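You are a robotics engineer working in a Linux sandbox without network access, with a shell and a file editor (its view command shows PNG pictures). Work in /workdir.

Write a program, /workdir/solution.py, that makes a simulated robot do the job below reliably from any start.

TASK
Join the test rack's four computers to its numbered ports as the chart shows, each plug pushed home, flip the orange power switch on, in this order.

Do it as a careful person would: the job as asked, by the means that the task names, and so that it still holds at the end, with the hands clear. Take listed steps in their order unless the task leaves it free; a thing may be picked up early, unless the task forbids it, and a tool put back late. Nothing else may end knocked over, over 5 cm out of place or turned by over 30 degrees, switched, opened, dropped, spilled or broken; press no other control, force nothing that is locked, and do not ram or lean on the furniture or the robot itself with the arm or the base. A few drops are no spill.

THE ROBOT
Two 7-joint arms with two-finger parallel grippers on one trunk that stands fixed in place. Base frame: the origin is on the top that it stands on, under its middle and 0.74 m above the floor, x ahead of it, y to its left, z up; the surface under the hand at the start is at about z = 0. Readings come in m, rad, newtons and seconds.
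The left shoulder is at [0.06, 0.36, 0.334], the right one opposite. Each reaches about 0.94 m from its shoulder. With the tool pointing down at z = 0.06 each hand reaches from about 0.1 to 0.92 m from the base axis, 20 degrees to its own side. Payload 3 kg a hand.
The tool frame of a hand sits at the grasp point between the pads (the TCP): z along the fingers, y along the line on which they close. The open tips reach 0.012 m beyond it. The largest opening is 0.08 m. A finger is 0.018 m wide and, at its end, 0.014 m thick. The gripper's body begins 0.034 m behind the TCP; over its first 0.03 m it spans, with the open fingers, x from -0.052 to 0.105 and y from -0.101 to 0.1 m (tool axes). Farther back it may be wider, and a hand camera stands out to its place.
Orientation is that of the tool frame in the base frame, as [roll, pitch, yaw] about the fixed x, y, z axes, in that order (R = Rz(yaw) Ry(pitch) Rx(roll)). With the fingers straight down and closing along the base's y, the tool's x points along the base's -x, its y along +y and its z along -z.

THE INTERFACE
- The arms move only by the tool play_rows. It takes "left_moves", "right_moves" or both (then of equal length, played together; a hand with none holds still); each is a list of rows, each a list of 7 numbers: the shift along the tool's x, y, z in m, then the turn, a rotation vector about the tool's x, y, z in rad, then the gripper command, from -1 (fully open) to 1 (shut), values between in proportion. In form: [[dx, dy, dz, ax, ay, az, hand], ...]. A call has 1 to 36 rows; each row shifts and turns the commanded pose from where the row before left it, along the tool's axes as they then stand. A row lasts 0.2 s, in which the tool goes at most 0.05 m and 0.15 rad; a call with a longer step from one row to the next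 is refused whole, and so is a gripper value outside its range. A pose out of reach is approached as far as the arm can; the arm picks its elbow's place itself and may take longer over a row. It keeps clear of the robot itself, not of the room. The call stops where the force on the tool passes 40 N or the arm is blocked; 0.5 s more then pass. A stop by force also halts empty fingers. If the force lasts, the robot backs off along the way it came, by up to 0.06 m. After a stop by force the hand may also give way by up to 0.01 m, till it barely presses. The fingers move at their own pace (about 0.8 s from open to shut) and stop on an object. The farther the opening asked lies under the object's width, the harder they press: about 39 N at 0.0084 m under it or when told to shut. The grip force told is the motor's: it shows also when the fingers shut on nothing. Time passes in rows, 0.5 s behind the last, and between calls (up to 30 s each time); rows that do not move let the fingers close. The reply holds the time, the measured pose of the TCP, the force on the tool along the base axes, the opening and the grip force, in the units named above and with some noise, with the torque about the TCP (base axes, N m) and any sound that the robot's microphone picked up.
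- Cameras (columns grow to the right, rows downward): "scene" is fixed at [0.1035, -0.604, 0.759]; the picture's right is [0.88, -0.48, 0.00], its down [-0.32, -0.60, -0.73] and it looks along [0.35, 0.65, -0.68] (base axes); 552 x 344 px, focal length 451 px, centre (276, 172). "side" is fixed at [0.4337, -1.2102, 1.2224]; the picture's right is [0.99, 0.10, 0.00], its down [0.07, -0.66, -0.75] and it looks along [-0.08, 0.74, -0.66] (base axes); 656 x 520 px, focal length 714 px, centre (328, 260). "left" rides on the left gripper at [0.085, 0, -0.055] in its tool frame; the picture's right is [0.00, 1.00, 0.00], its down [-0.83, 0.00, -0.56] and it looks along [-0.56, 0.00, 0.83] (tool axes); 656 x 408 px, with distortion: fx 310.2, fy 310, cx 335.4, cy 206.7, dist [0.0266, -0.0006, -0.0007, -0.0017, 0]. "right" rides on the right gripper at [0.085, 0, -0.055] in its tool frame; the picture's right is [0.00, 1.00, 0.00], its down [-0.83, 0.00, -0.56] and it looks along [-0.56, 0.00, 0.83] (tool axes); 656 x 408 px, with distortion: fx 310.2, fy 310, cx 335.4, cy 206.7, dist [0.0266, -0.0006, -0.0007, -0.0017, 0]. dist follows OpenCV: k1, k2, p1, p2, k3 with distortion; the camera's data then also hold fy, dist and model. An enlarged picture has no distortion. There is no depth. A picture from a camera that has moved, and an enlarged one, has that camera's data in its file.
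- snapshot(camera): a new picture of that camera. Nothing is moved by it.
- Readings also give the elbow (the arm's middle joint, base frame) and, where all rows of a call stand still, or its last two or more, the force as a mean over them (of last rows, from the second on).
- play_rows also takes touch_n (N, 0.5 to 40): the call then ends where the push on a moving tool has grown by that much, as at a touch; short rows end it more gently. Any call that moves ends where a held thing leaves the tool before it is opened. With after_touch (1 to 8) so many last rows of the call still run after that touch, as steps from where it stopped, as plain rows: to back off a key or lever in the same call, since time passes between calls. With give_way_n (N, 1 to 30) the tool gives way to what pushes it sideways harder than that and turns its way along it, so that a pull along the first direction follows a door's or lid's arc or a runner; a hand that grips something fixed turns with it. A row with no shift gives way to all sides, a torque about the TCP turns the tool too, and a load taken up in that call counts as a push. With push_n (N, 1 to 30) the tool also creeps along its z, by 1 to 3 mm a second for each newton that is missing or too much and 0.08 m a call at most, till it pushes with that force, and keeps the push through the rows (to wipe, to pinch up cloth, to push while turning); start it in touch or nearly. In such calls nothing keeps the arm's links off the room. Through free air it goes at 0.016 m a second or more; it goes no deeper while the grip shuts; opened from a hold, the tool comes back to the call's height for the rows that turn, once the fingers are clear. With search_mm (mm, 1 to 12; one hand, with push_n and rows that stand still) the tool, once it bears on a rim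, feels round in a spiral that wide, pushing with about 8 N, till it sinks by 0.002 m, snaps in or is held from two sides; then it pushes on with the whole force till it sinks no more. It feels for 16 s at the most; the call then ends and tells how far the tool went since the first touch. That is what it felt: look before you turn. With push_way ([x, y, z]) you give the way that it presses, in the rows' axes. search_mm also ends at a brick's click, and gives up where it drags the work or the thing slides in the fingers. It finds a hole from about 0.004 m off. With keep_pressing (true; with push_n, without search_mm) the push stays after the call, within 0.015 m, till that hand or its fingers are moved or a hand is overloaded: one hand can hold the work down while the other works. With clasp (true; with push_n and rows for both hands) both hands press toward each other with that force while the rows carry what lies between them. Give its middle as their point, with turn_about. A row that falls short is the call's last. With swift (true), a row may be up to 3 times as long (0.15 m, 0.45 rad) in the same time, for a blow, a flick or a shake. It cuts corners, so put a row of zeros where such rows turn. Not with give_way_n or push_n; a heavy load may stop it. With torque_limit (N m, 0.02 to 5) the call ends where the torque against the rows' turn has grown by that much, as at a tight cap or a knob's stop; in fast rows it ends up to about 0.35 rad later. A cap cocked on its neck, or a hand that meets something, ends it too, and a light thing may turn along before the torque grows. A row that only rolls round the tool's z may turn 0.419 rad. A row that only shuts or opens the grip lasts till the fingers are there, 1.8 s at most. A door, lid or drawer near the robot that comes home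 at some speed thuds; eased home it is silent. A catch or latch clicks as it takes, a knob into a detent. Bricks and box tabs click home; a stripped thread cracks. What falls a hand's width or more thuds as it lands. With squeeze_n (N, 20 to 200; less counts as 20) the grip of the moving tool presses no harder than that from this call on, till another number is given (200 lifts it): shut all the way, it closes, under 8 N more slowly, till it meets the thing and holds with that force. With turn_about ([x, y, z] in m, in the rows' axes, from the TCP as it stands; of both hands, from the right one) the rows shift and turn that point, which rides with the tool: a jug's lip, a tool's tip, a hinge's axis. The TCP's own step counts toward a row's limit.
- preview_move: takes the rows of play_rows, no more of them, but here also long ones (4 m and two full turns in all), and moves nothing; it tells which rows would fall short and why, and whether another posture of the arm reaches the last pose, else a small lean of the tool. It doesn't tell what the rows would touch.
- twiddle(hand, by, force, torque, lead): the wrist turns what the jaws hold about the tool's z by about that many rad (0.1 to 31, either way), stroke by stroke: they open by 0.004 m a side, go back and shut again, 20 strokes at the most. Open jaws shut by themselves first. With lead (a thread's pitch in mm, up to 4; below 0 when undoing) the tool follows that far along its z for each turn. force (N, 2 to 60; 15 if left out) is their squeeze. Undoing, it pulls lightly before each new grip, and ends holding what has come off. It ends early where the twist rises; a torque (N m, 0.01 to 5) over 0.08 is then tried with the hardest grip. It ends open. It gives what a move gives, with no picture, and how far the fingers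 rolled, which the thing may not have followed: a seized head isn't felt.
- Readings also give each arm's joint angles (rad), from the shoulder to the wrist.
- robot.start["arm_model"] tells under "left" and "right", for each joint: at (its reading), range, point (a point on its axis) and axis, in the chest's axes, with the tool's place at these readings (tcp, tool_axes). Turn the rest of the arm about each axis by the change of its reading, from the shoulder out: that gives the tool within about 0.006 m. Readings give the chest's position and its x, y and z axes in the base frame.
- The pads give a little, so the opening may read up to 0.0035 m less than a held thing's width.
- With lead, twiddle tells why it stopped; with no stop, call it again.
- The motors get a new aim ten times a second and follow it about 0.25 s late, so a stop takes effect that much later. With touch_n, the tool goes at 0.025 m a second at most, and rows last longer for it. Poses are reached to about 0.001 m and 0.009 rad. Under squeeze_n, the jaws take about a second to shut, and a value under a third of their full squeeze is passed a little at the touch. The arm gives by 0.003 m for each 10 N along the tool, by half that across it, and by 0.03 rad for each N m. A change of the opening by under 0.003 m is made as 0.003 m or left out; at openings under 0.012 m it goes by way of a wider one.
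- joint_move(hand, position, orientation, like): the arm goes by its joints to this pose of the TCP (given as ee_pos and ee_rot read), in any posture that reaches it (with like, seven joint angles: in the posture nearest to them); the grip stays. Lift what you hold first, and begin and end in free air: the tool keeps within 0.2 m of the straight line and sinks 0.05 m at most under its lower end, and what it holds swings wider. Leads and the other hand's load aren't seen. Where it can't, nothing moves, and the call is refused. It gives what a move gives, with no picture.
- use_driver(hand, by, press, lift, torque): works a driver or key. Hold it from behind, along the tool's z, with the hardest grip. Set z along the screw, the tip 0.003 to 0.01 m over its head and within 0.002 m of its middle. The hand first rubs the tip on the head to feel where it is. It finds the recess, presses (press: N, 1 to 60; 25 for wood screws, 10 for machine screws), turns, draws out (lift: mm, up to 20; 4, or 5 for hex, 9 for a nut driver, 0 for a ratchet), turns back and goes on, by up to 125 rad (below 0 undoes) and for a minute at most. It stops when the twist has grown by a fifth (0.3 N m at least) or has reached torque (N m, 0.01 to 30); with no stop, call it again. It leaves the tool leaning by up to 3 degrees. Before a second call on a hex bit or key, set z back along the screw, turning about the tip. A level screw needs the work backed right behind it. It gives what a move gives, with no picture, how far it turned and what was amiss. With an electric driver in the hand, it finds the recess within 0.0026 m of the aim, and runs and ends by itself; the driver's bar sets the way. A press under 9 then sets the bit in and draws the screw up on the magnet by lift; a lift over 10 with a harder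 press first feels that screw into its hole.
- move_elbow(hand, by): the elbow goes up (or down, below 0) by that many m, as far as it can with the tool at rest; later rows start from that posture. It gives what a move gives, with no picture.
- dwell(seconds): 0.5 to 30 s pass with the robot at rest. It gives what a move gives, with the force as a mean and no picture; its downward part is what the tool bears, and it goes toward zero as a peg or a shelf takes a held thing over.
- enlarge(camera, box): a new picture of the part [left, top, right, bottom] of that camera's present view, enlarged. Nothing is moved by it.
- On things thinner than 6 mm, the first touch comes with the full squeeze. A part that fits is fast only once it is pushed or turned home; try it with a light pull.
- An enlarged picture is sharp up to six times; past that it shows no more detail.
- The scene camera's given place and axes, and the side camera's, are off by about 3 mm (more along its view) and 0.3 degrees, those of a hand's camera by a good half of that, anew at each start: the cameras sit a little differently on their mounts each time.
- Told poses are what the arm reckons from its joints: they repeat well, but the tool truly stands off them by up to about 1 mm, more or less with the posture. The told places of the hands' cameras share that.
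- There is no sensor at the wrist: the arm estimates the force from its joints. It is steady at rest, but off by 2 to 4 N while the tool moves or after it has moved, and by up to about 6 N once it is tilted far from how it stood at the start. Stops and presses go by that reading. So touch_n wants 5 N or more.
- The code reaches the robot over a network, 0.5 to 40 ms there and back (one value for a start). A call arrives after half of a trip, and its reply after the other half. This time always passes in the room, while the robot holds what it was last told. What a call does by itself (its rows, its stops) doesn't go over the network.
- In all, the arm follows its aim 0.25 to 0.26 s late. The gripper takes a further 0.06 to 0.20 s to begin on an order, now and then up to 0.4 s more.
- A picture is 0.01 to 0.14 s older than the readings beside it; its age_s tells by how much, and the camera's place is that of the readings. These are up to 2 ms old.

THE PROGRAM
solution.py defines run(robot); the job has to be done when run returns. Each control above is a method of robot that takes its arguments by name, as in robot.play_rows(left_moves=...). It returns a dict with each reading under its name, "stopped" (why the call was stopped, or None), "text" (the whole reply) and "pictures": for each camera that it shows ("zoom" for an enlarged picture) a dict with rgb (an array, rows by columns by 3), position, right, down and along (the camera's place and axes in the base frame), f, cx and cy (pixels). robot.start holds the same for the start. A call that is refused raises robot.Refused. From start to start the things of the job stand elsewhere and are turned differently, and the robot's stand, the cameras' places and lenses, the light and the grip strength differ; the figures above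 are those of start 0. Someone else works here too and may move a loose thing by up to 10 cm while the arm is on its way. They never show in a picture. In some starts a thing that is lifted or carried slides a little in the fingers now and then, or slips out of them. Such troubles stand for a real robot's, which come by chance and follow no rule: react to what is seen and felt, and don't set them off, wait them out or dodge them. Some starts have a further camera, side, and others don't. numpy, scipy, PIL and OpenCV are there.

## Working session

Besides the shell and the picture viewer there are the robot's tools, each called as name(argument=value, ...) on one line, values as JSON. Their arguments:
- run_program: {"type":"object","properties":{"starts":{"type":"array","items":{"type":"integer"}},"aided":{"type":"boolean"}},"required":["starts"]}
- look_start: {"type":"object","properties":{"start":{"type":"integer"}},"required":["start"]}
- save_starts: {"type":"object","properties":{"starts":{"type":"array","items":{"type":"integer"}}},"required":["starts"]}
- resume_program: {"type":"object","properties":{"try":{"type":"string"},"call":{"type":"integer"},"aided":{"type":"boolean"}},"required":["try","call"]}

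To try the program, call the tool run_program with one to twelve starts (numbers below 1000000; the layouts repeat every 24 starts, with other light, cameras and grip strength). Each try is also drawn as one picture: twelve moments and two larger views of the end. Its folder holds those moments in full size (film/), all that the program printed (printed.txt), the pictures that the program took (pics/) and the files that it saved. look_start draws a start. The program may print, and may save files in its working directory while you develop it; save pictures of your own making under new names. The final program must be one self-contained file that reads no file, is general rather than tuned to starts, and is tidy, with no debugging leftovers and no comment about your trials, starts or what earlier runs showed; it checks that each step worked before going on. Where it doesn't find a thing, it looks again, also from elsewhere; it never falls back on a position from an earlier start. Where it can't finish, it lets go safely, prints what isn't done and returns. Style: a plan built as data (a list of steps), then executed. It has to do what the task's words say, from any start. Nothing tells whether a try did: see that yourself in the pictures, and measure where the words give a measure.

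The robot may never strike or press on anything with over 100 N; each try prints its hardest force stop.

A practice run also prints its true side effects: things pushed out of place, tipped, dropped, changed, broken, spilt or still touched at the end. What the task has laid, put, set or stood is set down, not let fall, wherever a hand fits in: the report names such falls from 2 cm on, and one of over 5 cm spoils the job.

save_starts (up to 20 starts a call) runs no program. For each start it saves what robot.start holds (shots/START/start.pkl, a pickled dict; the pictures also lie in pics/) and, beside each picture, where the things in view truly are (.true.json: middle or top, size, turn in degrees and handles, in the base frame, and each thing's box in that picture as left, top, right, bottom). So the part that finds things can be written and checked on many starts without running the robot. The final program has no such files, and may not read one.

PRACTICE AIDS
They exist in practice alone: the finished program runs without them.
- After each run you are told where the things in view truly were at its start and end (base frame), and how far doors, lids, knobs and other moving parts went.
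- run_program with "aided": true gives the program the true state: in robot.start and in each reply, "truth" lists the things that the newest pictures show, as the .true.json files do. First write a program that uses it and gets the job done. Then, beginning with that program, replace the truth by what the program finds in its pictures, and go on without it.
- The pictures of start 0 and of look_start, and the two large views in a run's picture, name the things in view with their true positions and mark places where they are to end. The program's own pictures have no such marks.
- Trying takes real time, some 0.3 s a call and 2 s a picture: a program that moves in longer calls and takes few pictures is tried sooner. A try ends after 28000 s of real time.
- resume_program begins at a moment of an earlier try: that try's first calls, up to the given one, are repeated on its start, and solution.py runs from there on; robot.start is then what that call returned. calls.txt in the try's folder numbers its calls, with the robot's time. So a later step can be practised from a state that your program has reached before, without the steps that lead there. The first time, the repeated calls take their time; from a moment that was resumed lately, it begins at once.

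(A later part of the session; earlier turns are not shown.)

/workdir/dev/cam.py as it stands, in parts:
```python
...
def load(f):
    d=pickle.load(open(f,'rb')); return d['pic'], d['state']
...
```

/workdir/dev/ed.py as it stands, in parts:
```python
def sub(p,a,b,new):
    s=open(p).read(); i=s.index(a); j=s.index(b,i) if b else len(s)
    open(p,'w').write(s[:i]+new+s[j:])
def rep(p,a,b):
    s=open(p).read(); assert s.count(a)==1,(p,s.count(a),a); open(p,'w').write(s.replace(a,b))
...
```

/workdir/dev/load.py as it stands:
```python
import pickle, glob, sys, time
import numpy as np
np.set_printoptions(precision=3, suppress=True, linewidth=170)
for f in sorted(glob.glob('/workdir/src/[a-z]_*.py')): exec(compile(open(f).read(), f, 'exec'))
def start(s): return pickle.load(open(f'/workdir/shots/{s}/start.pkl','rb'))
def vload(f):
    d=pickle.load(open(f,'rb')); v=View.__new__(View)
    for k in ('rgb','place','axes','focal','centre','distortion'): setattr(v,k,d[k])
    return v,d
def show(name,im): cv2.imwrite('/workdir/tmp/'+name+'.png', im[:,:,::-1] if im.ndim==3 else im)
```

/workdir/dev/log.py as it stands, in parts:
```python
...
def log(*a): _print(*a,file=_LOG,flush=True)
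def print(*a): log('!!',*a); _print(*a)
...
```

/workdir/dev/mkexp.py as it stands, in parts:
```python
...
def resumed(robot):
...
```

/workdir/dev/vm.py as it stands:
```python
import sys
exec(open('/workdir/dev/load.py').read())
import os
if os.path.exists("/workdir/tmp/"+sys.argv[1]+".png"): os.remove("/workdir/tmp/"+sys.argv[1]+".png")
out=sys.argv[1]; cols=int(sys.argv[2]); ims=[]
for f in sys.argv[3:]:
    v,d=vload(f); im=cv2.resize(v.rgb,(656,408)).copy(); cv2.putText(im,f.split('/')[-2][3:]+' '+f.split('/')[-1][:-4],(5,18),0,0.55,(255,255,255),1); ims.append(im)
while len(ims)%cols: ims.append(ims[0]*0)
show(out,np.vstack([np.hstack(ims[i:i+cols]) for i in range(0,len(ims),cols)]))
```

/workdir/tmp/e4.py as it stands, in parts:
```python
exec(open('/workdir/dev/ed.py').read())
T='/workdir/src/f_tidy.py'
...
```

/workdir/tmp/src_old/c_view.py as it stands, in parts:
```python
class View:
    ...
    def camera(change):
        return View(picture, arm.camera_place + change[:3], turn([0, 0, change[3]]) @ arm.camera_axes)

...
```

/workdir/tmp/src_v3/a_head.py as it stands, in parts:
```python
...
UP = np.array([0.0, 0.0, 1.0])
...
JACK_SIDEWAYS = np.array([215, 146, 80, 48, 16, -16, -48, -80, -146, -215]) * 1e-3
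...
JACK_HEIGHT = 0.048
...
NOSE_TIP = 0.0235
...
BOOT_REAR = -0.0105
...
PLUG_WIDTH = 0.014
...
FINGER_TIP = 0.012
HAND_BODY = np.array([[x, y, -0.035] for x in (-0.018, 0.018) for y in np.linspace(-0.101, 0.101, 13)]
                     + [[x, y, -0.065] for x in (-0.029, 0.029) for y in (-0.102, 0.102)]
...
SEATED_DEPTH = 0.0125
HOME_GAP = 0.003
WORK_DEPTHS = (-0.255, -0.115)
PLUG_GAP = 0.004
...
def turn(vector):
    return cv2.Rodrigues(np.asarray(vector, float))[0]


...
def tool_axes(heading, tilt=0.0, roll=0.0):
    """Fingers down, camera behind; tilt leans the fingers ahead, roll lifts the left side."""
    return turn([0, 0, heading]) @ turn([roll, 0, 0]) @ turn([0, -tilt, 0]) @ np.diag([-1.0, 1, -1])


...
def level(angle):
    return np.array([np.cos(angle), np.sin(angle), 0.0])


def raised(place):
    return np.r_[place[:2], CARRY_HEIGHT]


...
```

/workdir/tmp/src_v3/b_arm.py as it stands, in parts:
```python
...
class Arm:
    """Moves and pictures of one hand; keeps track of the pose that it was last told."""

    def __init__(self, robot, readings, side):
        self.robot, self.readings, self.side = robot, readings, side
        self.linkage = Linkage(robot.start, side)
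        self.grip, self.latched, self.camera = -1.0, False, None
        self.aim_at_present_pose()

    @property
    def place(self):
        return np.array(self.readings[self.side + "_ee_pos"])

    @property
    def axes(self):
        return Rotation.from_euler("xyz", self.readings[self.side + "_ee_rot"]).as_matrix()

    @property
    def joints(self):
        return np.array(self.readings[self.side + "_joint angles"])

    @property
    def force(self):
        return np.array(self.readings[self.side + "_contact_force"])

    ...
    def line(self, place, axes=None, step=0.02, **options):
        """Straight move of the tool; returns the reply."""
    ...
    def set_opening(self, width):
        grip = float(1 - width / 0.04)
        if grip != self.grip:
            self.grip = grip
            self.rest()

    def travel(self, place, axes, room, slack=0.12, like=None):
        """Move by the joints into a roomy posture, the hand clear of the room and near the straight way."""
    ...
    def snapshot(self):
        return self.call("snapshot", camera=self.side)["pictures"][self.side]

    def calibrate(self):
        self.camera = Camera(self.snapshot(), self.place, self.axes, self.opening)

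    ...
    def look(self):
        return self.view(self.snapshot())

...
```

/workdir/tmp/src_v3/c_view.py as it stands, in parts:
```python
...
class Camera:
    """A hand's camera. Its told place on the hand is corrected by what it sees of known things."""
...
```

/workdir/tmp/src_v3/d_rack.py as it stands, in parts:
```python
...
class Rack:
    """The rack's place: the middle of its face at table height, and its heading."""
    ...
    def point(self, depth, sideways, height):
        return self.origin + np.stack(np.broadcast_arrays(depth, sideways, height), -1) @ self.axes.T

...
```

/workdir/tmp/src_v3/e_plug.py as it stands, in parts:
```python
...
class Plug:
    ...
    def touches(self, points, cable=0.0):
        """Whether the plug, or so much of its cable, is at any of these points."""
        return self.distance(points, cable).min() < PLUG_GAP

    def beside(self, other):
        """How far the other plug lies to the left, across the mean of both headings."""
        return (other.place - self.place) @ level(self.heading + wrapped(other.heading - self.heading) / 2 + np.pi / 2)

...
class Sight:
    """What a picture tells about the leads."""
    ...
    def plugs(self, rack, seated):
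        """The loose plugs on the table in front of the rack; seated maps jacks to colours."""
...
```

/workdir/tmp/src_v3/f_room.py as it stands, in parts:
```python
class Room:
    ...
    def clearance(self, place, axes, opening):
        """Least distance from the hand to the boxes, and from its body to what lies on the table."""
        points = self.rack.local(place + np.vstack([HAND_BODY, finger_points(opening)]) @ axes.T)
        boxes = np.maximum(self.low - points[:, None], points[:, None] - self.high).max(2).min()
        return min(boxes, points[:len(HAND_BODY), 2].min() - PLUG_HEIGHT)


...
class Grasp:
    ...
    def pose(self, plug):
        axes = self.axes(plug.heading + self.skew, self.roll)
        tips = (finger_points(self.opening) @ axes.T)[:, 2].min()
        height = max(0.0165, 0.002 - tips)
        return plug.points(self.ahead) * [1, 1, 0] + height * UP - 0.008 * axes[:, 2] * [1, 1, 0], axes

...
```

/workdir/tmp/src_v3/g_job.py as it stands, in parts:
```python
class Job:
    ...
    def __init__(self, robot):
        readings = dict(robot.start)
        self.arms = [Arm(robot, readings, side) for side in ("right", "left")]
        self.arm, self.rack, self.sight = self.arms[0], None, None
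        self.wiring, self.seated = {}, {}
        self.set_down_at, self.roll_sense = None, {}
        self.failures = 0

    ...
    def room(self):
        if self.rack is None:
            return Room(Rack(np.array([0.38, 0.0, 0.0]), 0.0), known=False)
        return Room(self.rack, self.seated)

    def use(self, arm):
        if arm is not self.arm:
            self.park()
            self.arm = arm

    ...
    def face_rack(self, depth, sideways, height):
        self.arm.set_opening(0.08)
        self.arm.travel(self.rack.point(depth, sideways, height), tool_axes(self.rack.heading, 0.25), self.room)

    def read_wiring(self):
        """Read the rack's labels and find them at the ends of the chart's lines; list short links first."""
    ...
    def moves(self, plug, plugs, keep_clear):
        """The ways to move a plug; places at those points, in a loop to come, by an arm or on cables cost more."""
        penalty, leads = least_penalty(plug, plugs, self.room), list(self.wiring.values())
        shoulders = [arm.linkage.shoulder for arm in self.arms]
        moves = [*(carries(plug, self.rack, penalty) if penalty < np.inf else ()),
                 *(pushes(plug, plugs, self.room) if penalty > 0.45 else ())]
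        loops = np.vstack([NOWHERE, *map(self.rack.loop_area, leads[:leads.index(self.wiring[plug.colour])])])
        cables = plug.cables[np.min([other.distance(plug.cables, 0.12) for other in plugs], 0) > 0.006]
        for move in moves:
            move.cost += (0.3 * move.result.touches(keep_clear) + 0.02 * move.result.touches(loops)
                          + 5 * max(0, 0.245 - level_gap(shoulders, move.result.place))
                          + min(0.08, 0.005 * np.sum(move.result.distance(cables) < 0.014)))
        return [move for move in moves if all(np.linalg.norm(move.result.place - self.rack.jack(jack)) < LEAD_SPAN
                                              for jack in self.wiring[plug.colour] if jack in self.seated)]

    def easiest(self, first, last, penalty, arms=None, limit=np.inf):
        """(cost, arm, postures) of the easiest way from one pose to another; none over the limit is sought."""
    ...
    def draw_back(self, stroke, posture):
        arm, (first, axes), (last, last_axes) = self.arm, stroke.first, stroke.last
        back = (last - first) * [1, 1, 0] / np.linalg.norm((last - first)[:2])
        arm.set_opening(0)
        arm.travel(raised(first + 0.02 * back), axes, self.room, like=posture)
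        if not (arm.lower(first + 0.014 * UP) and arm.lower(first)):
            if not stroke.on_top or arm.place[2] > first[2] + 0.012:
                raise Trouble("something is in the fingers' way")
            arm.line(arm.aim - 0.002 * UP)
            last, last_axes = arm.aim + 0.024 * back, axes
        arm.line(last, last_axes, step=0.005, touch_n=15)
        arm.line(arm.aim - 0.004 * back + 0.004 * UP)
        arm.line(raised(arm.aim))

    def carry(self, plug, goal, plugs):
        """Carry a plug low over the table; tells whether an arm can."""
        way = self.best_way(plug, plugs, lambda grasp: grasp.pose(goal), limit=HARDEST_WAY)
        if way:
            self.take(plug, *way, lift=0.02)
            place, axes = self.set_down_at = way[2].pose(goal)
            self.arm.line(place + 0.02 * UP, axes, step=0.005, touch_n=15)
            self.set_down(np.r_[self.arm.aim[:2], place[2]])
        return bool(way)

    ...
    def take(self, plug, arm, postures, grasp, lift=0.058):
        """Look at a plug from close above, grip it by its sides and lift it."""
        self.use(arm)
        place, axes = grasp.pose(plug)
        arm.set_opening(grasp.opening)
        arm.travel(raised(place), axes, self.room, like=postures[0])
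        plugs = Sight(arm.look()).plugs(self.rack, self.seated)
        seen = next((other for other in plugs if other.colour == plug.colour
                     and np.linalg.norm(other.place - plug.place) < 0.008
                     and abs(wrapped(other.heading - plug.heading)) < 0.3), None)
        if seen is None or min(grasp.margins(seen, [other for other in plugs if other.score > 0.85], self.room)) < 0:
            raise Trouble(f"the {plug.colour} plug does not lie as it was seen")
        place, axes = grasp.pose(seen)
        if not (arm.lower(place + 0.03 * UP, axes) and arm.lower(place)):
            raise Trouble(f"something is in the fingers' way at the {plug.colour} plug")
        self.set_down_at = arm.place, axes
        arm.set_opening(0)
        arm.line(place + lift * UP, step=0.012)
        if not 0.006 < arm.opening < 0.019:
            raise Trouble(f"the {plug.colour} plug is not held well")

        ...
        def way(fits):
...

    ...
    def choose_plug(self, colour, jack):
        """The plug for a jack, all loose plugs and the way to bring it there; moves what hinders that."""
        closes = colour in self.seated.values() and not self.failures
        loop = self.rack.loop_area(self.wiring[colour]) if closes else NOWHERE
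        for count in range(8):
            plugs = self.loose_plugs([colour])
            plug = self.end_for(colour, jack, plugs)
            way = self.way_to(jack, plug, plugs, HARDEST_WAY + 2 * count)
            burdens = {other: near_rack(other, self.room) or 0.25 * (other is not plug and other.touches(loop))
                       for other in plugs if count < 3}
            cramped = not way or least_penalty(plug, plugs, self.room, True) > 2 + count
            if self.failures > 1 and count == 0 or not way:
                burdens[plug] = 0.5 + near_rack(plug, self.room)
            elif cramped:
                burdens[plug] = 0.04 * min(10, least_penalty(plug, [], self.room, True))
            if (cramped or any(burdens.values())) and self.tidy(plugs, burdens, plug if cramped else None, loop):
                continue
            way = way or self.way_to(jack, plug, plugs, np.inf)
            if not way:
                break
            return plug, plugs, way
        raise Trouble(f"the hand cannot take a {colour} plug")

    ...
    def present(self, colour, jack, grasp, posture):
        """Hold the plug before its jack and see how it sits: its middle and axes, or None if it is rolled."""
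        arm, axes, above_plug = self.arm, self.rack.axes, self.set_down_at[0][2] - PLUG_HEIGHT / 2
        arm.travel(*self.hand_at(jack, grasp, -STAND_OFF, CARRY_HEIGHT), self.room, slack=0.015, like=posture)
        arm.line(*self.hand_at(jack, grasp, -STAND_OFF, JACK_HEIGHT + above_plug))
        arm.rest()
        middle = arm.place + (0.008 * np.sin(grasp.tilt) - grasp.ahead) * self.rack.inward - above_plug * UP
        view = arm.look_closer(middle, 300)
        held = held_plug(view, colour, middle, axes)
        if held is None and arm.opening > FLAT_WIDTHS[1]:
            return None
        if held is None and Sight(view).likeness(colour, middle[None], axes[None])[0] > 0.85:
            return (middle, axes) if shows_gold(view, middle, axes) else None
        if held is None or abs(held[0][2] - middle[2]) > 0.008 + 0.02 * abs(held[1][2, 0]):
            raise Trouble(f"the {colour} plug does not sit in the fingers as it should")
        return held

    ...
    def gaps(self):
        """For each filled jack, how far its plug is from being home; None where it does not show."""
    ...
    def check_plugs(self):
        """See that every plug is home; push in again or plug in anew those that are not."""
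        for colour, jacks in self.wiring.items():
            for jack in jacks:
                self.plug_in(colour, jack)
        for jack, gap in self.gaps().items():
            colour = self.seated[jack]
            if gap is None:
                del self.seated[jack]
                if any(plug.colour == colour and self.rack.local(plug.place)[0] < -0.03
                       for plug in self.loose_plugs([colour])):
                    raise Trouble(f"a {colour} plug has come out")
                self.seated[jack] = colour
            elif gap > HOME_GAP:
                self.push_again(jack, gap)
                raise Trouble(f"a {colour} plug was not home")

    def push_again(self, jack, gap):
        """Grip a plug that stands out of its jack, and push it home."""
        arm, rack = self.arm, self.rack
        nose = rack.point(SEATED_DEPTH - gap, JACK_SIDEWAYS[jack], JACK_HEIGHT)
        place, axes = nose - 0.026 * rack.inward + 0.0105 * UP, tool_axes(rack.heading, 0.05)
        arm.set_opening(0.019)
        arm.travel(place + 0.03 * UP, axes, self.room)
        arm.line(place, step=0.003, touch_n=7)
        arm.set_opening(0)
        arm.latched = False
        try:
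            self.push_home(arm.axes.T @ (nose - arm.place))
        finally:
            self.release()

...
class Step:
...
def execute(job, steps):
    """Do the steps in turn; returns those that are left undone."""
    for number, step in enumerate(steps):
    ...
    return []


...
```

```bash
cd /workdir; cat dev/ed.py; cat > tmp/e_slip.py <<'E'
def run(robot):
    job=resumed(robot); arm=job.arms[0]; job.arm=arm
    arm.camera=Camera(job.arm.robot.start['pictures']['right'],np.array(job.arm.robot.start['right_ee_pos']),Rotation.from_euler('xyz',job.arm.robot.start['right_ee_rot']).as_matrix(),0.08)
    h=np.radians(-69); place=arm.aim.copy()
    arm.look()
    arm.line(place+0.004*UP)
    arm.line(place+0.004*UP-0.02*level(h),step=0.005,touch_n=8); arm.look()
    arm.line(place+0.004*UP-0.04*level(h),step=0.005,touch_n=8); arm.look()
    arm.line(raised(arm.aim),step=0.012); arm.look()
    arm.line(np.array([0.3,0.1,0.076]),turn([0,0,0.7])@arm.aim_axes); arm.look()
    arm.line(np.array([0.352,0.0177,0.074]),tool_axes(np.pi,-0.05)); arm.look()
    robot.snapshot(camera='scene')
E
python dev/mkexp.py tmp/e_slip.py 47
```

```text
def sub(p,a,b,new):
    s=open(p).read(); i=s.index(a); j=s.index(b,i) if b else len(s)
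    open(p,'w').write(s[:i]+new+s[j:])
def rep(p,a,b):
    s=open(p).read(); assert s.count(a)==1,(p,s.count(a),a); open(p,'w').write(s.replace(a,b))
H,B,C,D,E,F,G=['/workdir/src/%s.py'%n for n in 'a_head b_arm c_view d_rack e_plug f_room g_job'.split()]
```

resume_program(try="035_start47", call=198, aided=true)

```text
start 47: the program ran to its end; ended at 301 s after 14 calls; force stops 0; side effects: pb red lead a is still touched; picture: runs/038_start47/film.png
truly, at the start (base frame, m): red patch lead middle [0.217, 0.306, 0.003]; red plug middle [0.247, 0.181, 0.006], turned -157.0 degrees; red plug middle [0.287, 0.198, 0.006], turned -157.0 degrees; yellow patch lead middle [0.336, 0.213, 0.003]; yellow plug middle [0.261, 0.108, 0.006], turned 159.0 degrees; yellow plug middle [0.302, 0.092, 0.006], turned 159.0 degrees; green patch lead middle [0.175, -0.093, 0.003]; green plug middle [0.23, 0.023, 0.006], turned -35.0 degrees; green plug middle [0.266, -0.003, 0.006], turned -35.0 degrees; blue patch lead middle [0.377, -0.161, 0.003]; blue plug middle [0.326, -0.043, 0.006], turned 16.0 degrees; blue plug middle [0.369, -0.033, 0.006], turned 14.0 degrees; orange power switch middle [0.436, -0.021, 0.089], slid to 0.0 (shut 0.0, open 0.016); patch chart middle [0.612, 0.045, 0.187], turned -91.0 degrees
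truly, at the end (base frame, m): red patch lead middle [0.279, 0.158, 0.032]; red plug middle [0.36, 0.017, 0.063], turned -91.0 degrees; red plug middle [0.404, 0.281, 0.048], turned -90.0 degrees; yellow patch lead middle [0.282, 0.182, 0.025]; yellow plug middle [0.404, 0.145, 0.048], turned -90.0 degrees; yellow plug middle [0.405, 0.211, 0.048], turned -90.0 degrees; green patch lead middle [0.294, -0.035, 0.026]; green plug middle [0.404, 0.081, 0.049], turned -90.0 degrees; green plug middle [0.404, -0.151, 0.048], turned -90.0 degrees; blue patch lead middle [0.281, -0.049, 0.025]; blue plug middle [0.404, -0.015, 0.049], turned -90.0 degrees; blue plug middle [0.404, -0.081, 0.048], turned -90.0 degrees; orange power switch middle [0.436, -0.021, 0.089], slid to 0.0 (shut 0.0, open 0.016); patch chart middle [0.612, 0.045, 0.187], turned -91.0 degrees; air station hood middle [0.325, -0.32, 0.032], turned -90.0 degrees; air station base middle [0.325, -0.32, 0.024], turned -90.0 degrees
truly, parts that move: orange power switch slides from 0 (shut) to 16 (open) mm: 0 at the start, 0 to 0 on the way, 0 at the end
```

```bash
cd /workdir; cut -c1-120 runs/038_start47/log.txt; python dev/vm.py m 2 runs/038_start47/v0*.pkl
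```

```text
  291 r dwell 245.0 185.6 17.3 F -0 1 3 w13.3  
  PIC v000_run b(404,-15,49|0,88) b(404,-81,48|0,89) g(404,81,49|0,88) g(404,-151,48|0,89) r(404,281,48|0,89) r(246,179,
  292 r play_ 245.1 185.2 20.6 F 0 -0 0 w13.3  
  294 r play_ 237.7 204.1 20.5 F 0 -3 3 w13.3  
  PIC v001_run b(404,-15,49|0,88) b(404,-81,48|0,89) g(404,81,49|0,88) g(404,-151,48|0,89) r(404,281,48|0,89) r(239,197,
  295 r play_ 230.4 222.3 21.3 F -0 -1 -1 w13.3  
  PIC v002_run b(404,-15,49|0,88) b(404,-81,48|0,89) g(404,81,49|0,88) g(404,-151,48|0,89) r(404,281,48|0,89) r(232,215,
  297 r play_ 231.1 222.4 73.5 F 3 -0 -3 w13.3  
  PIC v003_run b(404,-15,49|0,88) b(404,-81,48|0,89) g(404,81,49|0,88) g(404,-151,48|0,89) r(404,281,48|0,89) r(232,215,
  299 r play_ 300.6 99.7 75.7 F 1 1 2 w13.3  
  PIC v004_run b(404,-15,49|0,88) b(404,-81,48|0,89) g(404,81,49|0,88) g(404,-151,48|0,89) r(404,281,48|0,89) r(306,95,6
  301 r play_ 353.1 17.9 74.1 F 1 0 -1 w13.3  
  PIC v005_run b(404,-15,49|0,88) b(404,-81,48|0,89) g(404,81,49|0,88) g(404,-151,48|0,89) r(404,281,48|0,89) r(360,17,6
```

View /workdir/tmp/m.png

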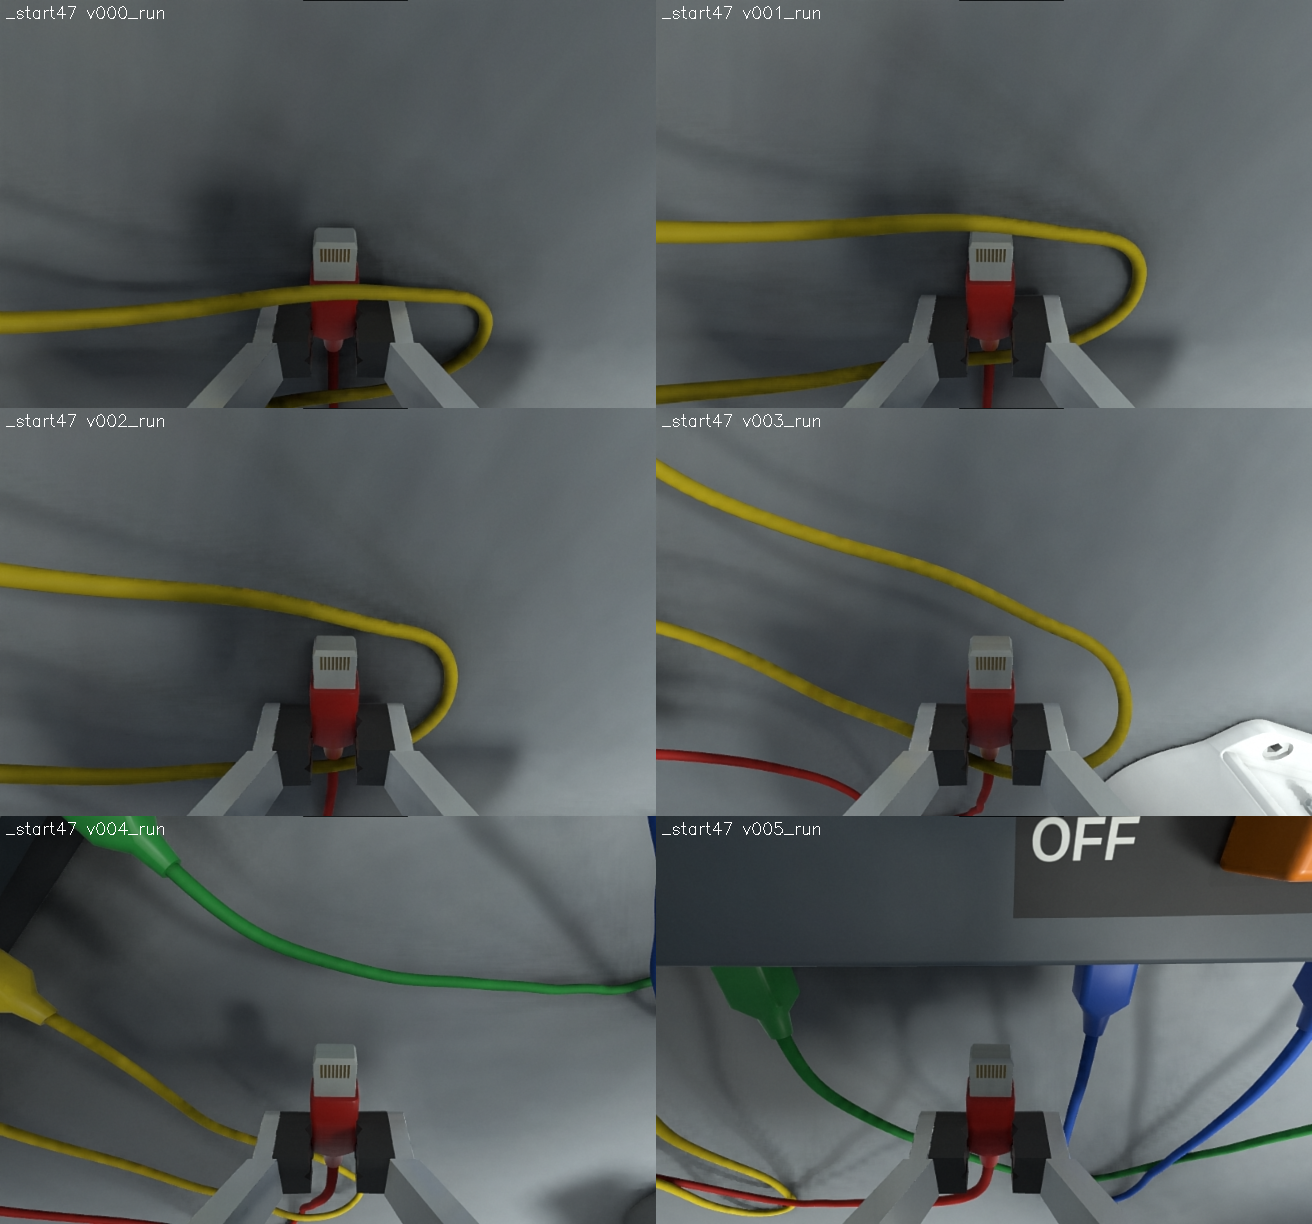

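```bash
cd /workdir; cat > tmp/p1.py <<'E'
exec(open('/workdir/dev/ed.py').read())
rep(H,"for x in (-0.018, 0.018) for y in np.linspace(-0.101, 0.101, 13)]","for x in (-0.018, 0, 0.018) for y in np.linspace(-0.101, 0.101, 15)]")
rep(H,"HOME_GAP = 0.003\n","SURE_GAP = 0.0007\nHOME_GAP = 0.003\n")
rep(E,'''    def beside(self, other):''','''    @property
    def covered(self):
        """Whether another lead lies across the plug."""
        ahead, left, _ = ((self.cables - self.place) @ turn([0, 0, self.heading])).T
        flank = left[(BOOT_REAR < ahead) & (ahead < NOSE_TIP + 0.003) & (abs(abs(left) - 0.009) < 0.003)]
        return np.any(flank > 0) and np.any(flank < 0)

    def beside(self, other):''')
rep(G,'''        self.arm.set_opening(0.08)
        self.arm.travel(self.rack.point(depth, sideways, height), tool_axes(self.rack.heading, 0.25), self.room)
''','''        self.arm.travel(self.rack.point(depth, sideways, height), tool_axes(self.rack.heading, 0.25), self.room)
        self.arm.set_opening(0.08)
''')
rep(G,"0.3 * move.result.touches(keep_clear)","0.45 * move.result.touches(keep_clear)")
rep(G,"or 0.25 * (other is not plug and other.touches(loop))","or 0.4 * (other is not plug and other.touches(loop))")
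rep(G,"self.arm.line(place + 0.02 * UP, axes, step=0.005, touch_n=15)","self.arm.line(place + 0.02 * UP, axes, step=0.005, touch_n=8)")
rep(G,'''        """Look at a plug from close above, grip it by its sides and lift it."""''','''        """Look at a plug from close above, grip it by its sides, slip it from under any lead, and lift it."""''')
rep(G,'''        arm.set_opening(0)
        arm.line(place + lift * UP, step=0.012)
''','''        arm.set_opening(0)
        if seen.covered and lift > 0.03:
            arm.line(place + 0.004 * UP)
            ways_back = [arm.aim - length * level(seen.heading) for length in (0.04, 0.03, 0.02)]
            back = next((end for end in ways_back if self.room.clearance(end, axes, PLUG_WIDTH) > 0.002), arm.aim)
            arm.line(back, step=0.005, touch_n=8)
        arm.line(np.r_[arm.aim[:2], place[2] + lift], step=0.012)
''')
rep(G,'''        if held is None or abs(held[0][2] - middle[2]) > 0.008 + 0.02 * abs(held[1][2, 0]):
''','''        pitch = np.inf if held is None else abs(held[1][2, 0])
        if pitch > 0.28 + 0.05 * self.failures or abs(held[0][2] - middle[2]) > 0.008 + 0.02 * pitch:
''')
rep(G,"self.wiring, self.seated = {}, {}","self.wiring, self.seated, self.pushed_again = {}, {}, set()")
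rep(G,'''            elif gap > HOME_GAP:
                self.push_again(jack, gap)
''','''            elif gap > (HOME_GAP if jack in self.pushed_again else SURE_GAP):
                self.pushed_again.add(jack)
                self.push_again(jack, gap)
''')
E
python tmp/p1.py; grep -n "v04[5-9]\|v05\|switch_on" runs/035_start47/log.txt | cut -c1-200; tail -32 runs/035_start47/calls.txt; cat dev/load.py
```

```text
349:  PIC v045_take b(404,-16,48|2,89) b(404,-81,48|0,89) g(404,81,48|1,89) g(404,-151,48|0,89) r(404,18,48|-1,89) r(404,281,48|0,89) y(404,210,48|2,92) y(329,196,7|4,94)
363:  PIC v046_loose_plugs b(404,-16,48|2,89) b(404,-81,48|0,89) g(404,81,48|1,89) g(404,-151,48|0,89) r(404,18,48|-2,90) r(402,280,49|2,88) y(404,210,47|2,92) y(275,189,6|41,90)
368:  PIC v047_take b(404,-16,48|2,89) b(404,-81,48|0,89) g(404,81,48|1,89) g(404,-151,48|0,89) r(404,18,48|-2,90) r(402,280,49|2,88) y(404,210,47|2,92) y(275,189,6|41,90)
376:  PIC v048_present b(404,-16,48|2,89) b(404,-81,48|0,89) g(404,81,48|1,89) g(404,-151,48|0,89) r(404,18,48|-2,90) r(402,280,49|2,88) y(404,210,48|2,92) y(356,145,48|0,90)
394:  PIC v049_gaps b(404,-16,48|2,89) b(404,-81,48|0,89) g(404,81,48|1,89) g(404,-151,48|0,89) r(404,18,48|-2,90) r(402,280,49|2,88) y(404,145,49|0,88) y(404,210,48|2,92)
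397:  PIC v050_gaps b(404,-16,48|2,89) b(404,-81,48|0,89) g(404,81,48|1,89) g(404,-151,48|0,89) r(404,18,48|-2,90) r(402,280,49|2,88) y(404,145,49|0,88) y(404,210,48|2,92)
402:  PIC v051_gaps b(404,-16,48|2,89) b(404,-81,48|0,89) g(404,81,48|1,89) g(404,-151,48|0,89) r(404,18,48|-2,90) r(402,280,49|2,88) y(404,145,49|0,88) y(404,210,48|2,92)
405:> switch_on
407:  PIC v052_spot_switch b(404,-16,48|2,89) b(404,-81,48|0,89) g(404,81,48|1,89) g(404,-151,48|0,89) r(404,18,48|-2,90) r(402,280,49|2,88) y(404,145,49|0,88) y(404,210,48|2,92)
416:  PIC v053_spot_switch b(404,-16,48|2,89) b(404,-81,48|0,89) g(404,81,48|1,89) g(404,-151,48|0,89) r(404,18,48|-2,90) r(402,280,49|2,88) y(404,145,49|0,88) y(404,210,48|2,92)
264 382.0 s snapshot
265 384.0 s play_rows
266 386.1 s play_rows
267 387.2 s play_rows
268 388.7 s play_rows
269 390.2 s joint_move
270 390.9 s play_rows
271 391.6 s play_rows
272 391.6 s enlarge
273 392.6 s play_rows
274 393.5 s play_rows
275 395.1 s play_rows
276 398.8 s play_rows
277 400.0 s play_rows
278 401.1 s play_rows
279 402.0 s play_rows
280 403.3 s play_rows
281 406.2 s joint_move
282 406.2 s enlarge
283 406.3 s enlarge
284 406.3 s enlarge
285 408.0 s joint_move
286 408.0 s snapshot
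287 409.3 s play_rows
288 411.2 s joint_move
289 413.1 s play_rows
290 415.9 s play_rows
291 417.0 s play_rows
292 418.8 s joint_move
293 420.4 s play_rows
294 420.4 s snapshot
295 422.3 s joint_move
import pickle, glob, sys, time
import numpy as np
np.set_printoptions(precision=3, suppress=True, linewidth=170)
for f in sorted(glob.glob('/workdir/src/[a-z]_*.py')): exec(compile(open(f).read(), f, 'exec'))
def start(s): return pickle.load(open(f'/workdir/shots/{s}/start.pkl','rb'))
def vload(f):
    d=pickle.load(open(f,'rb')); v=View.__new__(View)
    for k in ('rgb','place','axes','focal','centre','distortion'): setattr(v,k,d[k])
    return v,d
def show(name,im): cv2.imwrite('/workdir/tmp/'+name+'.png', im[:,:,::-1] if im.ndim==3 else im)
```

```bash
cd /workdir; cat > tmp/p2.py <<'E'
exec(open('/workdir/dev/ed.py').read())
sub(G,'''    def push_again(self''','''        arm.set_opening(0.019)''','''    def push_again(self, jack, gap):
        """Grip a plug that stands out of its jack, and push it home."""
        nose = self.rack.point(SEATED_DEPTH - gap, JACK_SIDEWAYS[jack], JACK_HEIGHT)
        place = nose - 0.026 * self.rack.inward + 0.0105 * UP
        poses = [(place, tool_axes(self.rack.heading, 0.05) @ turn(spin * UP)) for spin in (0, np.pi)]
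        _, arm, _, axes = min(((*self.easiest(pose, pose, 0), pose[1]) for pose in poses), key=lambda way: way[0])
        self.use(arm)
''')
E
python tmp/p2.py; grep -n "fit_rack" runs/035_start47/log.txt; cat > tmp/e_again.py <<'E'
def run(robot):
    job=resumed(robot); arm=job.arms[0]; job.arm=arm
    for a in job.arms: a.calibrate() if a.opening>0.07 else None
    job.arms[0].camera.change=np.array(CH)
    job.rack=Rack(np.array(RO),RH)
    job.wiring={'yellow':(1,2),'blue':(8,7),'green':(9,4),'red':(0,6)}
    job.seated={j:c for c,js in job.wiring.items() for j in js}
    log(execute(job,[Step("check",job.check_plugs)]))
    job.push_again(6,0.0)
    log(job.gaps())
E
python - <<'E'
import pickle
d=pickle.load(open('/workdir/runs/035_start47/v049_gaps.pkl','rb'))
s=open('/workdir/tmp/e_again.py').read().replace('CH',str(d['change'].tolist())).replace('RO',str(d['rack'][0].tolist())).replace('RH',str(float(d['rack'][1])))
open('/workdir/tmp/e_again.py','w').write(s)
E
python dev/mkexp.py tmp/e_again.py 47
cat > tmp/t_cov.py <<'E'
exec(open('/workdir/dev/load.py').read())
import glob
n=0
for f in sorted(glob.glob('/workdir/runs/03[2-5]_*/v*_take.pkl')):
    v,d=vload(f); rack=Rack(*d['rack']); ps=Sight(v).plugs(rack,d['seated'])
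    if not ps: continue
    p=min(ps,key=lambda p:np.linalg.norm((p.place-d['tcp'])[:2])); n+=1
    if p.covered: print(f,p.colour,flush=True)
print(n)
E
python tmp/t_cov.py
```

```text
17:< fit_rack Rack(414.4,65.5,0.0013)
/workdir/runs/032_start35/v044_take.pkl green
/workdir/runs/032_start35/v046_take.pkl green
/workdir/runs/032_start35/v049_take.pkl green
/workdir/runs/032_start35/v051_take.pkl green
/workdir/runs/032_start35/v080_take.pkl yellow
/workdir/runs/032_start35/v087_take.pkl yellow
/workdir/runs/032_start37/v175_take.pkl green
/workdir/runs/032_start37/v180_take.pkl red
/workdir/runs/032_start37/v182_take.pkl red
/workdir/runs/032_start37/v184_take.pkl blue
/workdir/runs/032_start37/v187_take.pkl red
/workdir/runs/032_start37/v189_take.pkl red
/workdir/runs/032_start39/v036_take.pkl green
/workdir/runs/032_start39/v039_take.pkl green
/workdir/runs/033_start36/v018_take.pkl blue
/workdir/runs/033_start36/v058_take.pkl blue
/workdir/runs/035_start47/v033_take.pkl red
/workdir/runs/035_start52/v036_take.pkl green
/workdir/runs/035_start60/v059_take.pkl blue
470
```

resume_program(try="035_start47", call=284, aided=true)

```text
start 47: the program ran to its end; ended at 562 s after 45 calls; force stops 0; side effects: none; picture: runs/039_start47/film.png
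truly, at the start (base frame, m): red patch lead middle [0.217, 0.306, 0.003]; red plug middle [0.247, 0.181, 0.006], turned -157.0 degrees; red plug middle [0.287, 0.198, 0.006], turned -157.0 degrees; yellow patch lead middle [0.336, 0.213, 0.003]; yellow plug middle [0.261, 0.108, 0.006], turned 159.0 degrees; yellow plug middle [0.302, 0.092, 0.006], turned 159.0 degrees; green patch lead middle [0.175, -0.093, 0.003]; green plug middle [0.23, 0.023, 0.006], turned -35.0 degrees; green plug middle [0.266, -0.003, 0.006], turned -35.0 degrees; blue patch lead middle [0.377, -0.161, 0.003]; blue plug middle [0.326, -0.043, 0.006], turned 16.0 degrees; blue plug middle [0.369, -0.033, 0.006], turned 14.0 degrees; orange power switch middle [0.436, -0.021, 0.089], slid to 0.0 (shut 0.0, open 0.016); patch chart middle [0.612, 0.045, 0.187], turned -91.0 degrees
truly, at the end (base frame, m): red patch lead middle [0.301, 0.16, 0.027]; red plug middle [0.404, 0.017, 0.048], turned -90.0 degrees; red plug middle [0.404, 0.281, 0.048], turned -90.0 degrees; yellow patch lead middle [0.365, 0.091, 0.05]; yellow plug middle [0.404, 0.145, 0.048], turned -90.0 degrees; yellow plug middle [0.404, 0.21, 0.048], turned -87.0 degrees; green patch lead middle [0.294, -0.035, 0.024]; green plug middle [0.404, 0.081, 0.048], turned -89.0 degrees; green plug middle [0.404, -0.151, 0.048], turned -91.0 degrees; blue patch lead middle [0.281, -0.05, 0.025]; blue plug middle [0.404, -0.016, 0.048], turned -88.0 degrees; blue plug middle [0.404, -0.081, 0.048], turned -90.0 degrees; orange power switch middle [0.436, -0.021, 0.089], slid to 0.0 (shut 0.0, open 0.016); patch chart middle [0.612, 0.045, 0.187], turned -91.0 degrees; air station hood middle [0.325, -0.32, 0.032], turned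 -90.0 degrees; air station base middle [0.325, -0.32, 0.024], turned -90.0 degrees
truly, parts that move: orange power switch slides from 0 (shut) to 16 (open) mm: 0 at the start, 0 to 0 on the way, 0 at the end
check: a red plug was not home
```

```bash
cd /workdir; grep -v "plug_in" runs/039_start47/log.txt | cut -c1-330; python dev/vm.py m 3 runs/032_start35/v0{44,80}_take.pkl runs/032_start37/v1{75,80,84}_take.pkl runs/032_start39/v036_take.pkl runs/033_start36/v0{18,58}_take.pkl runs/035_start52/v036_take.pkl runs/035_start60/v059_take.pkl
```

```text
  407 r dwell 304.7 65.5 189.6 F 1 1 0 w80.0  
> check_plugs
  408 r joint 304.7 65.4 189.6 F 1 1 -0 w80.0 [-0.2, 0.1, 1.3, 2.5, -0.6, 0.6, 1.5] 
  PIC v000_gaps b(404,-16,48|2,89) b(404,-81,48|0,89) g(404,81,48|1,89) g(404,-151,48|0,89) r(404,18,48|-2,90) r(402,280,49|2,88) y(404,145,49|0,88) y(404,210,48|2,92)
< standing_out 0.0015
< standing_out -0.0015
  PIC v001_gaps b(404,-16,48|2,89) b(404,-81,48|0,89) g(404,81,48|1,89) g(404,-151,48|0,89) r(404,18,48|-2,90) r(402,280,49|2,88) y(404,145,49|0,88) y(404,210,48|2,92)
< standing_out -0.0025
< standing_out -0.0020
< standing_out -0.0015
< standing_out -0.0015
  PIC v002_gaps b(404,-16,48|2,89) b(404,-81,48|0,89) g(404,81,48|1,89) g(404,-151,48|0,89) r(404,18,48|-2,90) r(402,280,49|2,88) y(404,145,49|0,88) y(404,210,48|2,92)
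< standing_out -0.0015
< standing_out -0.0010
> push_again 0 0.0015
  410 r play_ 304.7 65.4 189.6 F 1 1 -0 w19.1  
  413 r joint 351.9 173.2 168.9 F 0 -1 2 w19.1 [0.3, 0.5, 0.8, 2.0, -0.4, 0.8, -0.2] 
  415 r joint 375.6 226.9 159.0 F 1 0 1 w19.1 [0.6, 0.6, 0.5, 1.8, -0.4, 0.8, -1.0] 
  417 r joint 398.6 280.7 88.3 F 0 -1 1 w19.1 [0.9, 0.9, 0.3, 1.4, -0.3, 0.9, -1.9] 
  419 r play_ 399.8 280.6 58.4 F 1 1 1 w19.1  
  420 r play_ 399.9 281.2 58.6 F 2 2 2 w13.3  
  427 r play_ 403.1 281.6 59.0 F -1 -0 0 w13.3  STOP stopped in row 3 (right hand): it sank and bears again, or is held from two sides; the commanded pose is now t the right tool went since the first touch: [0.0028, 0.0006, 0.0]
  435 r play_ 403.1 281.8 59.0 F 1 -1 3 w13.3  STOP stopped in row 3 (right hand): it sank and bears again, or is held from two sides; the commanded pose is now t the right tool went since the first touch: [0.0, 0.0001, 0.0]
  438 r play_ 403.6 282.4 58.3 F -26 -12 6 w13.3  
  452 r play_ 403.2 281.2 58.6 F 1 -0 0 w13.3  STOP stopped in row 3 (right hand): it sank and bears again, or is held from two sides; the commanded pose is now t the right tool went since the first touch: [-0.0002, -0.001, -0.0001]
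  455 r play_ 403.6 282.0 58.7 F -22 -6 4 w13.3  
  472 r play_ 403.2 281.6 58.3 F -5 5 4 w13.3   the right tool went since the first touch: [-0.0003, -0.0006, -0.0002]
  473 r play_ 403.2 281.6 58.3 F 1 -1 1 w17.9  
  474 r play_ 405.5 277.4 75.4 F -4 0 -3 w17.9  
  475 r play_ 381.7 278.1 81.9 F 2 -3 -0 w17.9  
!! check: a red plug was not home
> check_plugs
  481 r joint 304.3 65.0 190.1 F 0 -0 0 w17.9 [-0.2, 0.1, 1.3, 2.5, -0.6, 0.6, 1.5] 
  482 r play_ 304.4 65.0 190.0 F 0 0 -0 w79.6  
  PIC v003_gaps b(404,-16,48|2,89) b(404,-81,48|0,89) g(404,81,48|1,89) g(404,-151,48|0,89) r(404,18,48|-1,90) r(404,280,48|1,89) y(404,145,49|0,88) y(404,210,48|2,92)
< standing_out -0.0005
< standing_out -0.0020
  PIC v004_gaps b(404,-16,48|2,89) b(404,-81,48|0,89) g(404,81,48|1,89) g(404,-151,48|0,89) r(404,18,48|-1,90) r(404,280,48|1,89) y(404,145,49|0,88) y(404,210,48|2,92)
< standing_out -0.0020
< standing_out -0.0015
< standing_out -0.0010
< standing_out -0.0010
  PIC v005_gaps b(404,-16,48|2,89) b(404,-81,48|0,89) g(404,81,48|1,89) g(404,-151,48|0,89) r(404,18,48|-1,90) r(404,280,48|1,89) y(404,145,49|0,88) y(404,210,48|2,92)
< standing_out -0.0010
< standing_out -0.0005
[]
> push_again 6 0.0000
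  484 r play_ 304.3 65.0 189.9 F 0 0 -0 w18.7  
  489 r joint 400.7 17.4 88.3 F 0 -0 1 w18.7 [0.5, 0.3, 0.3, 2.4, -0.3, 0.4, -2.1] 
  492 r play_ 401.3 17.9 58.9 F 1 1 0 w18.7  
  493 r play_ 401.6 17.7 58.4 F 2 -0 -0 w13.3  
  505 r play_ 402.2 16.8 58.4 F 0 0 2 w13.3  STOP stopped in row 3 (right hand): it sank and bears again, or is held from two sides; the commanded pose is now t the right tool went since the first touch: [0.0007, -0.0009, 0.0004]
  511 r play_ 402.4 16.9 59.3 F 0 -0 1 w13.3  STOP stopped in row 3 (right hand): it sank and bears again, or is held from two sides; the commanded pose is now t the right tool went since the first touch: [0.0002, 0.0001, 0.0007]
  514 r play_ 402.7 17.2 59.0 F -24 -3 8 w13.3  
  531 r play_ 402.5 17.3 59.0 F -7 1 5 w13.3   the right tool went since the first touch: [-0.0001, 0.0001, -0.0001]
  535 r play_ 403.0 17.3 59.1 F -22 -4 9 w13.3  
  552 r play_ 402.9 17.6 59.1 F -8 -4 2 w13.3   the right tool went since the first touch: [-0.0001, 0.0002, 0.0]
  553 r play_ 402.9 17.6 59.1 F 0 -0 -1 w17.9  
  554 r play_ 405.4 17.9 80.8 F -0 -2 -1 w17.9  
  555 r play_ 380.4 17.7 85.3 F 2 1 2 w17.9  
  561 r joint 304.4 65.3 190.5 F 1 -0 2 w17.9 [-0.2, 0.1, 1.3, 2.5, -0.6, 0.6, 1.5] 
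  562 r play_ 304.4 65.0 189.7 F 2 0 1 w79.6  
  PIC v006_gaps b(404,-16,48|2,89) b(404,-81,48|0,89) g(404,81,48|1,89) g(404,-151,48|-1,90) r(404,17,48|0,89) r(404,281,48|0,90) y(404,145,48|0,89) y(404,210,48|3,91)
< standing_out -0.0010
< standing_out -0.0025
  PIC v007_gaps b(404,-16,48|2,89) b(404,-81,48|0,89) g(404,81,48|1,89) g(404,-151,48|-1,90) r(404,17,48|0,89) r(404,281,48|0,90) y(404,145,48|0,89) y(404,210,48|3,91)
< standing_out -0.0020
< standing_out -0.0020
< standing_out -0.0020
< standing_out -0.0010
  PIC v008_gaps b(404,-16,48|2,89) b(404,-81,48|0,89) g(404,81,48|1,89) g(404,-151,48|-1,90) r(404,17,48|0,89) r(404,281,48|0,90) y(404,145,48|0,89) y(404,210,48|3,91)
< standing_out -0.0010
< standing_out -0.0005
{1: np.float64(-0.0025), 2: np.float64(-0.002), 8: np.float64(-0.001), 7: np.float64(-0.001), 9: np.float64(-0.0005), 4: np.float64(-0.002), 0: np.float64(-0.001), 6: np.float64(-0.002)}
```

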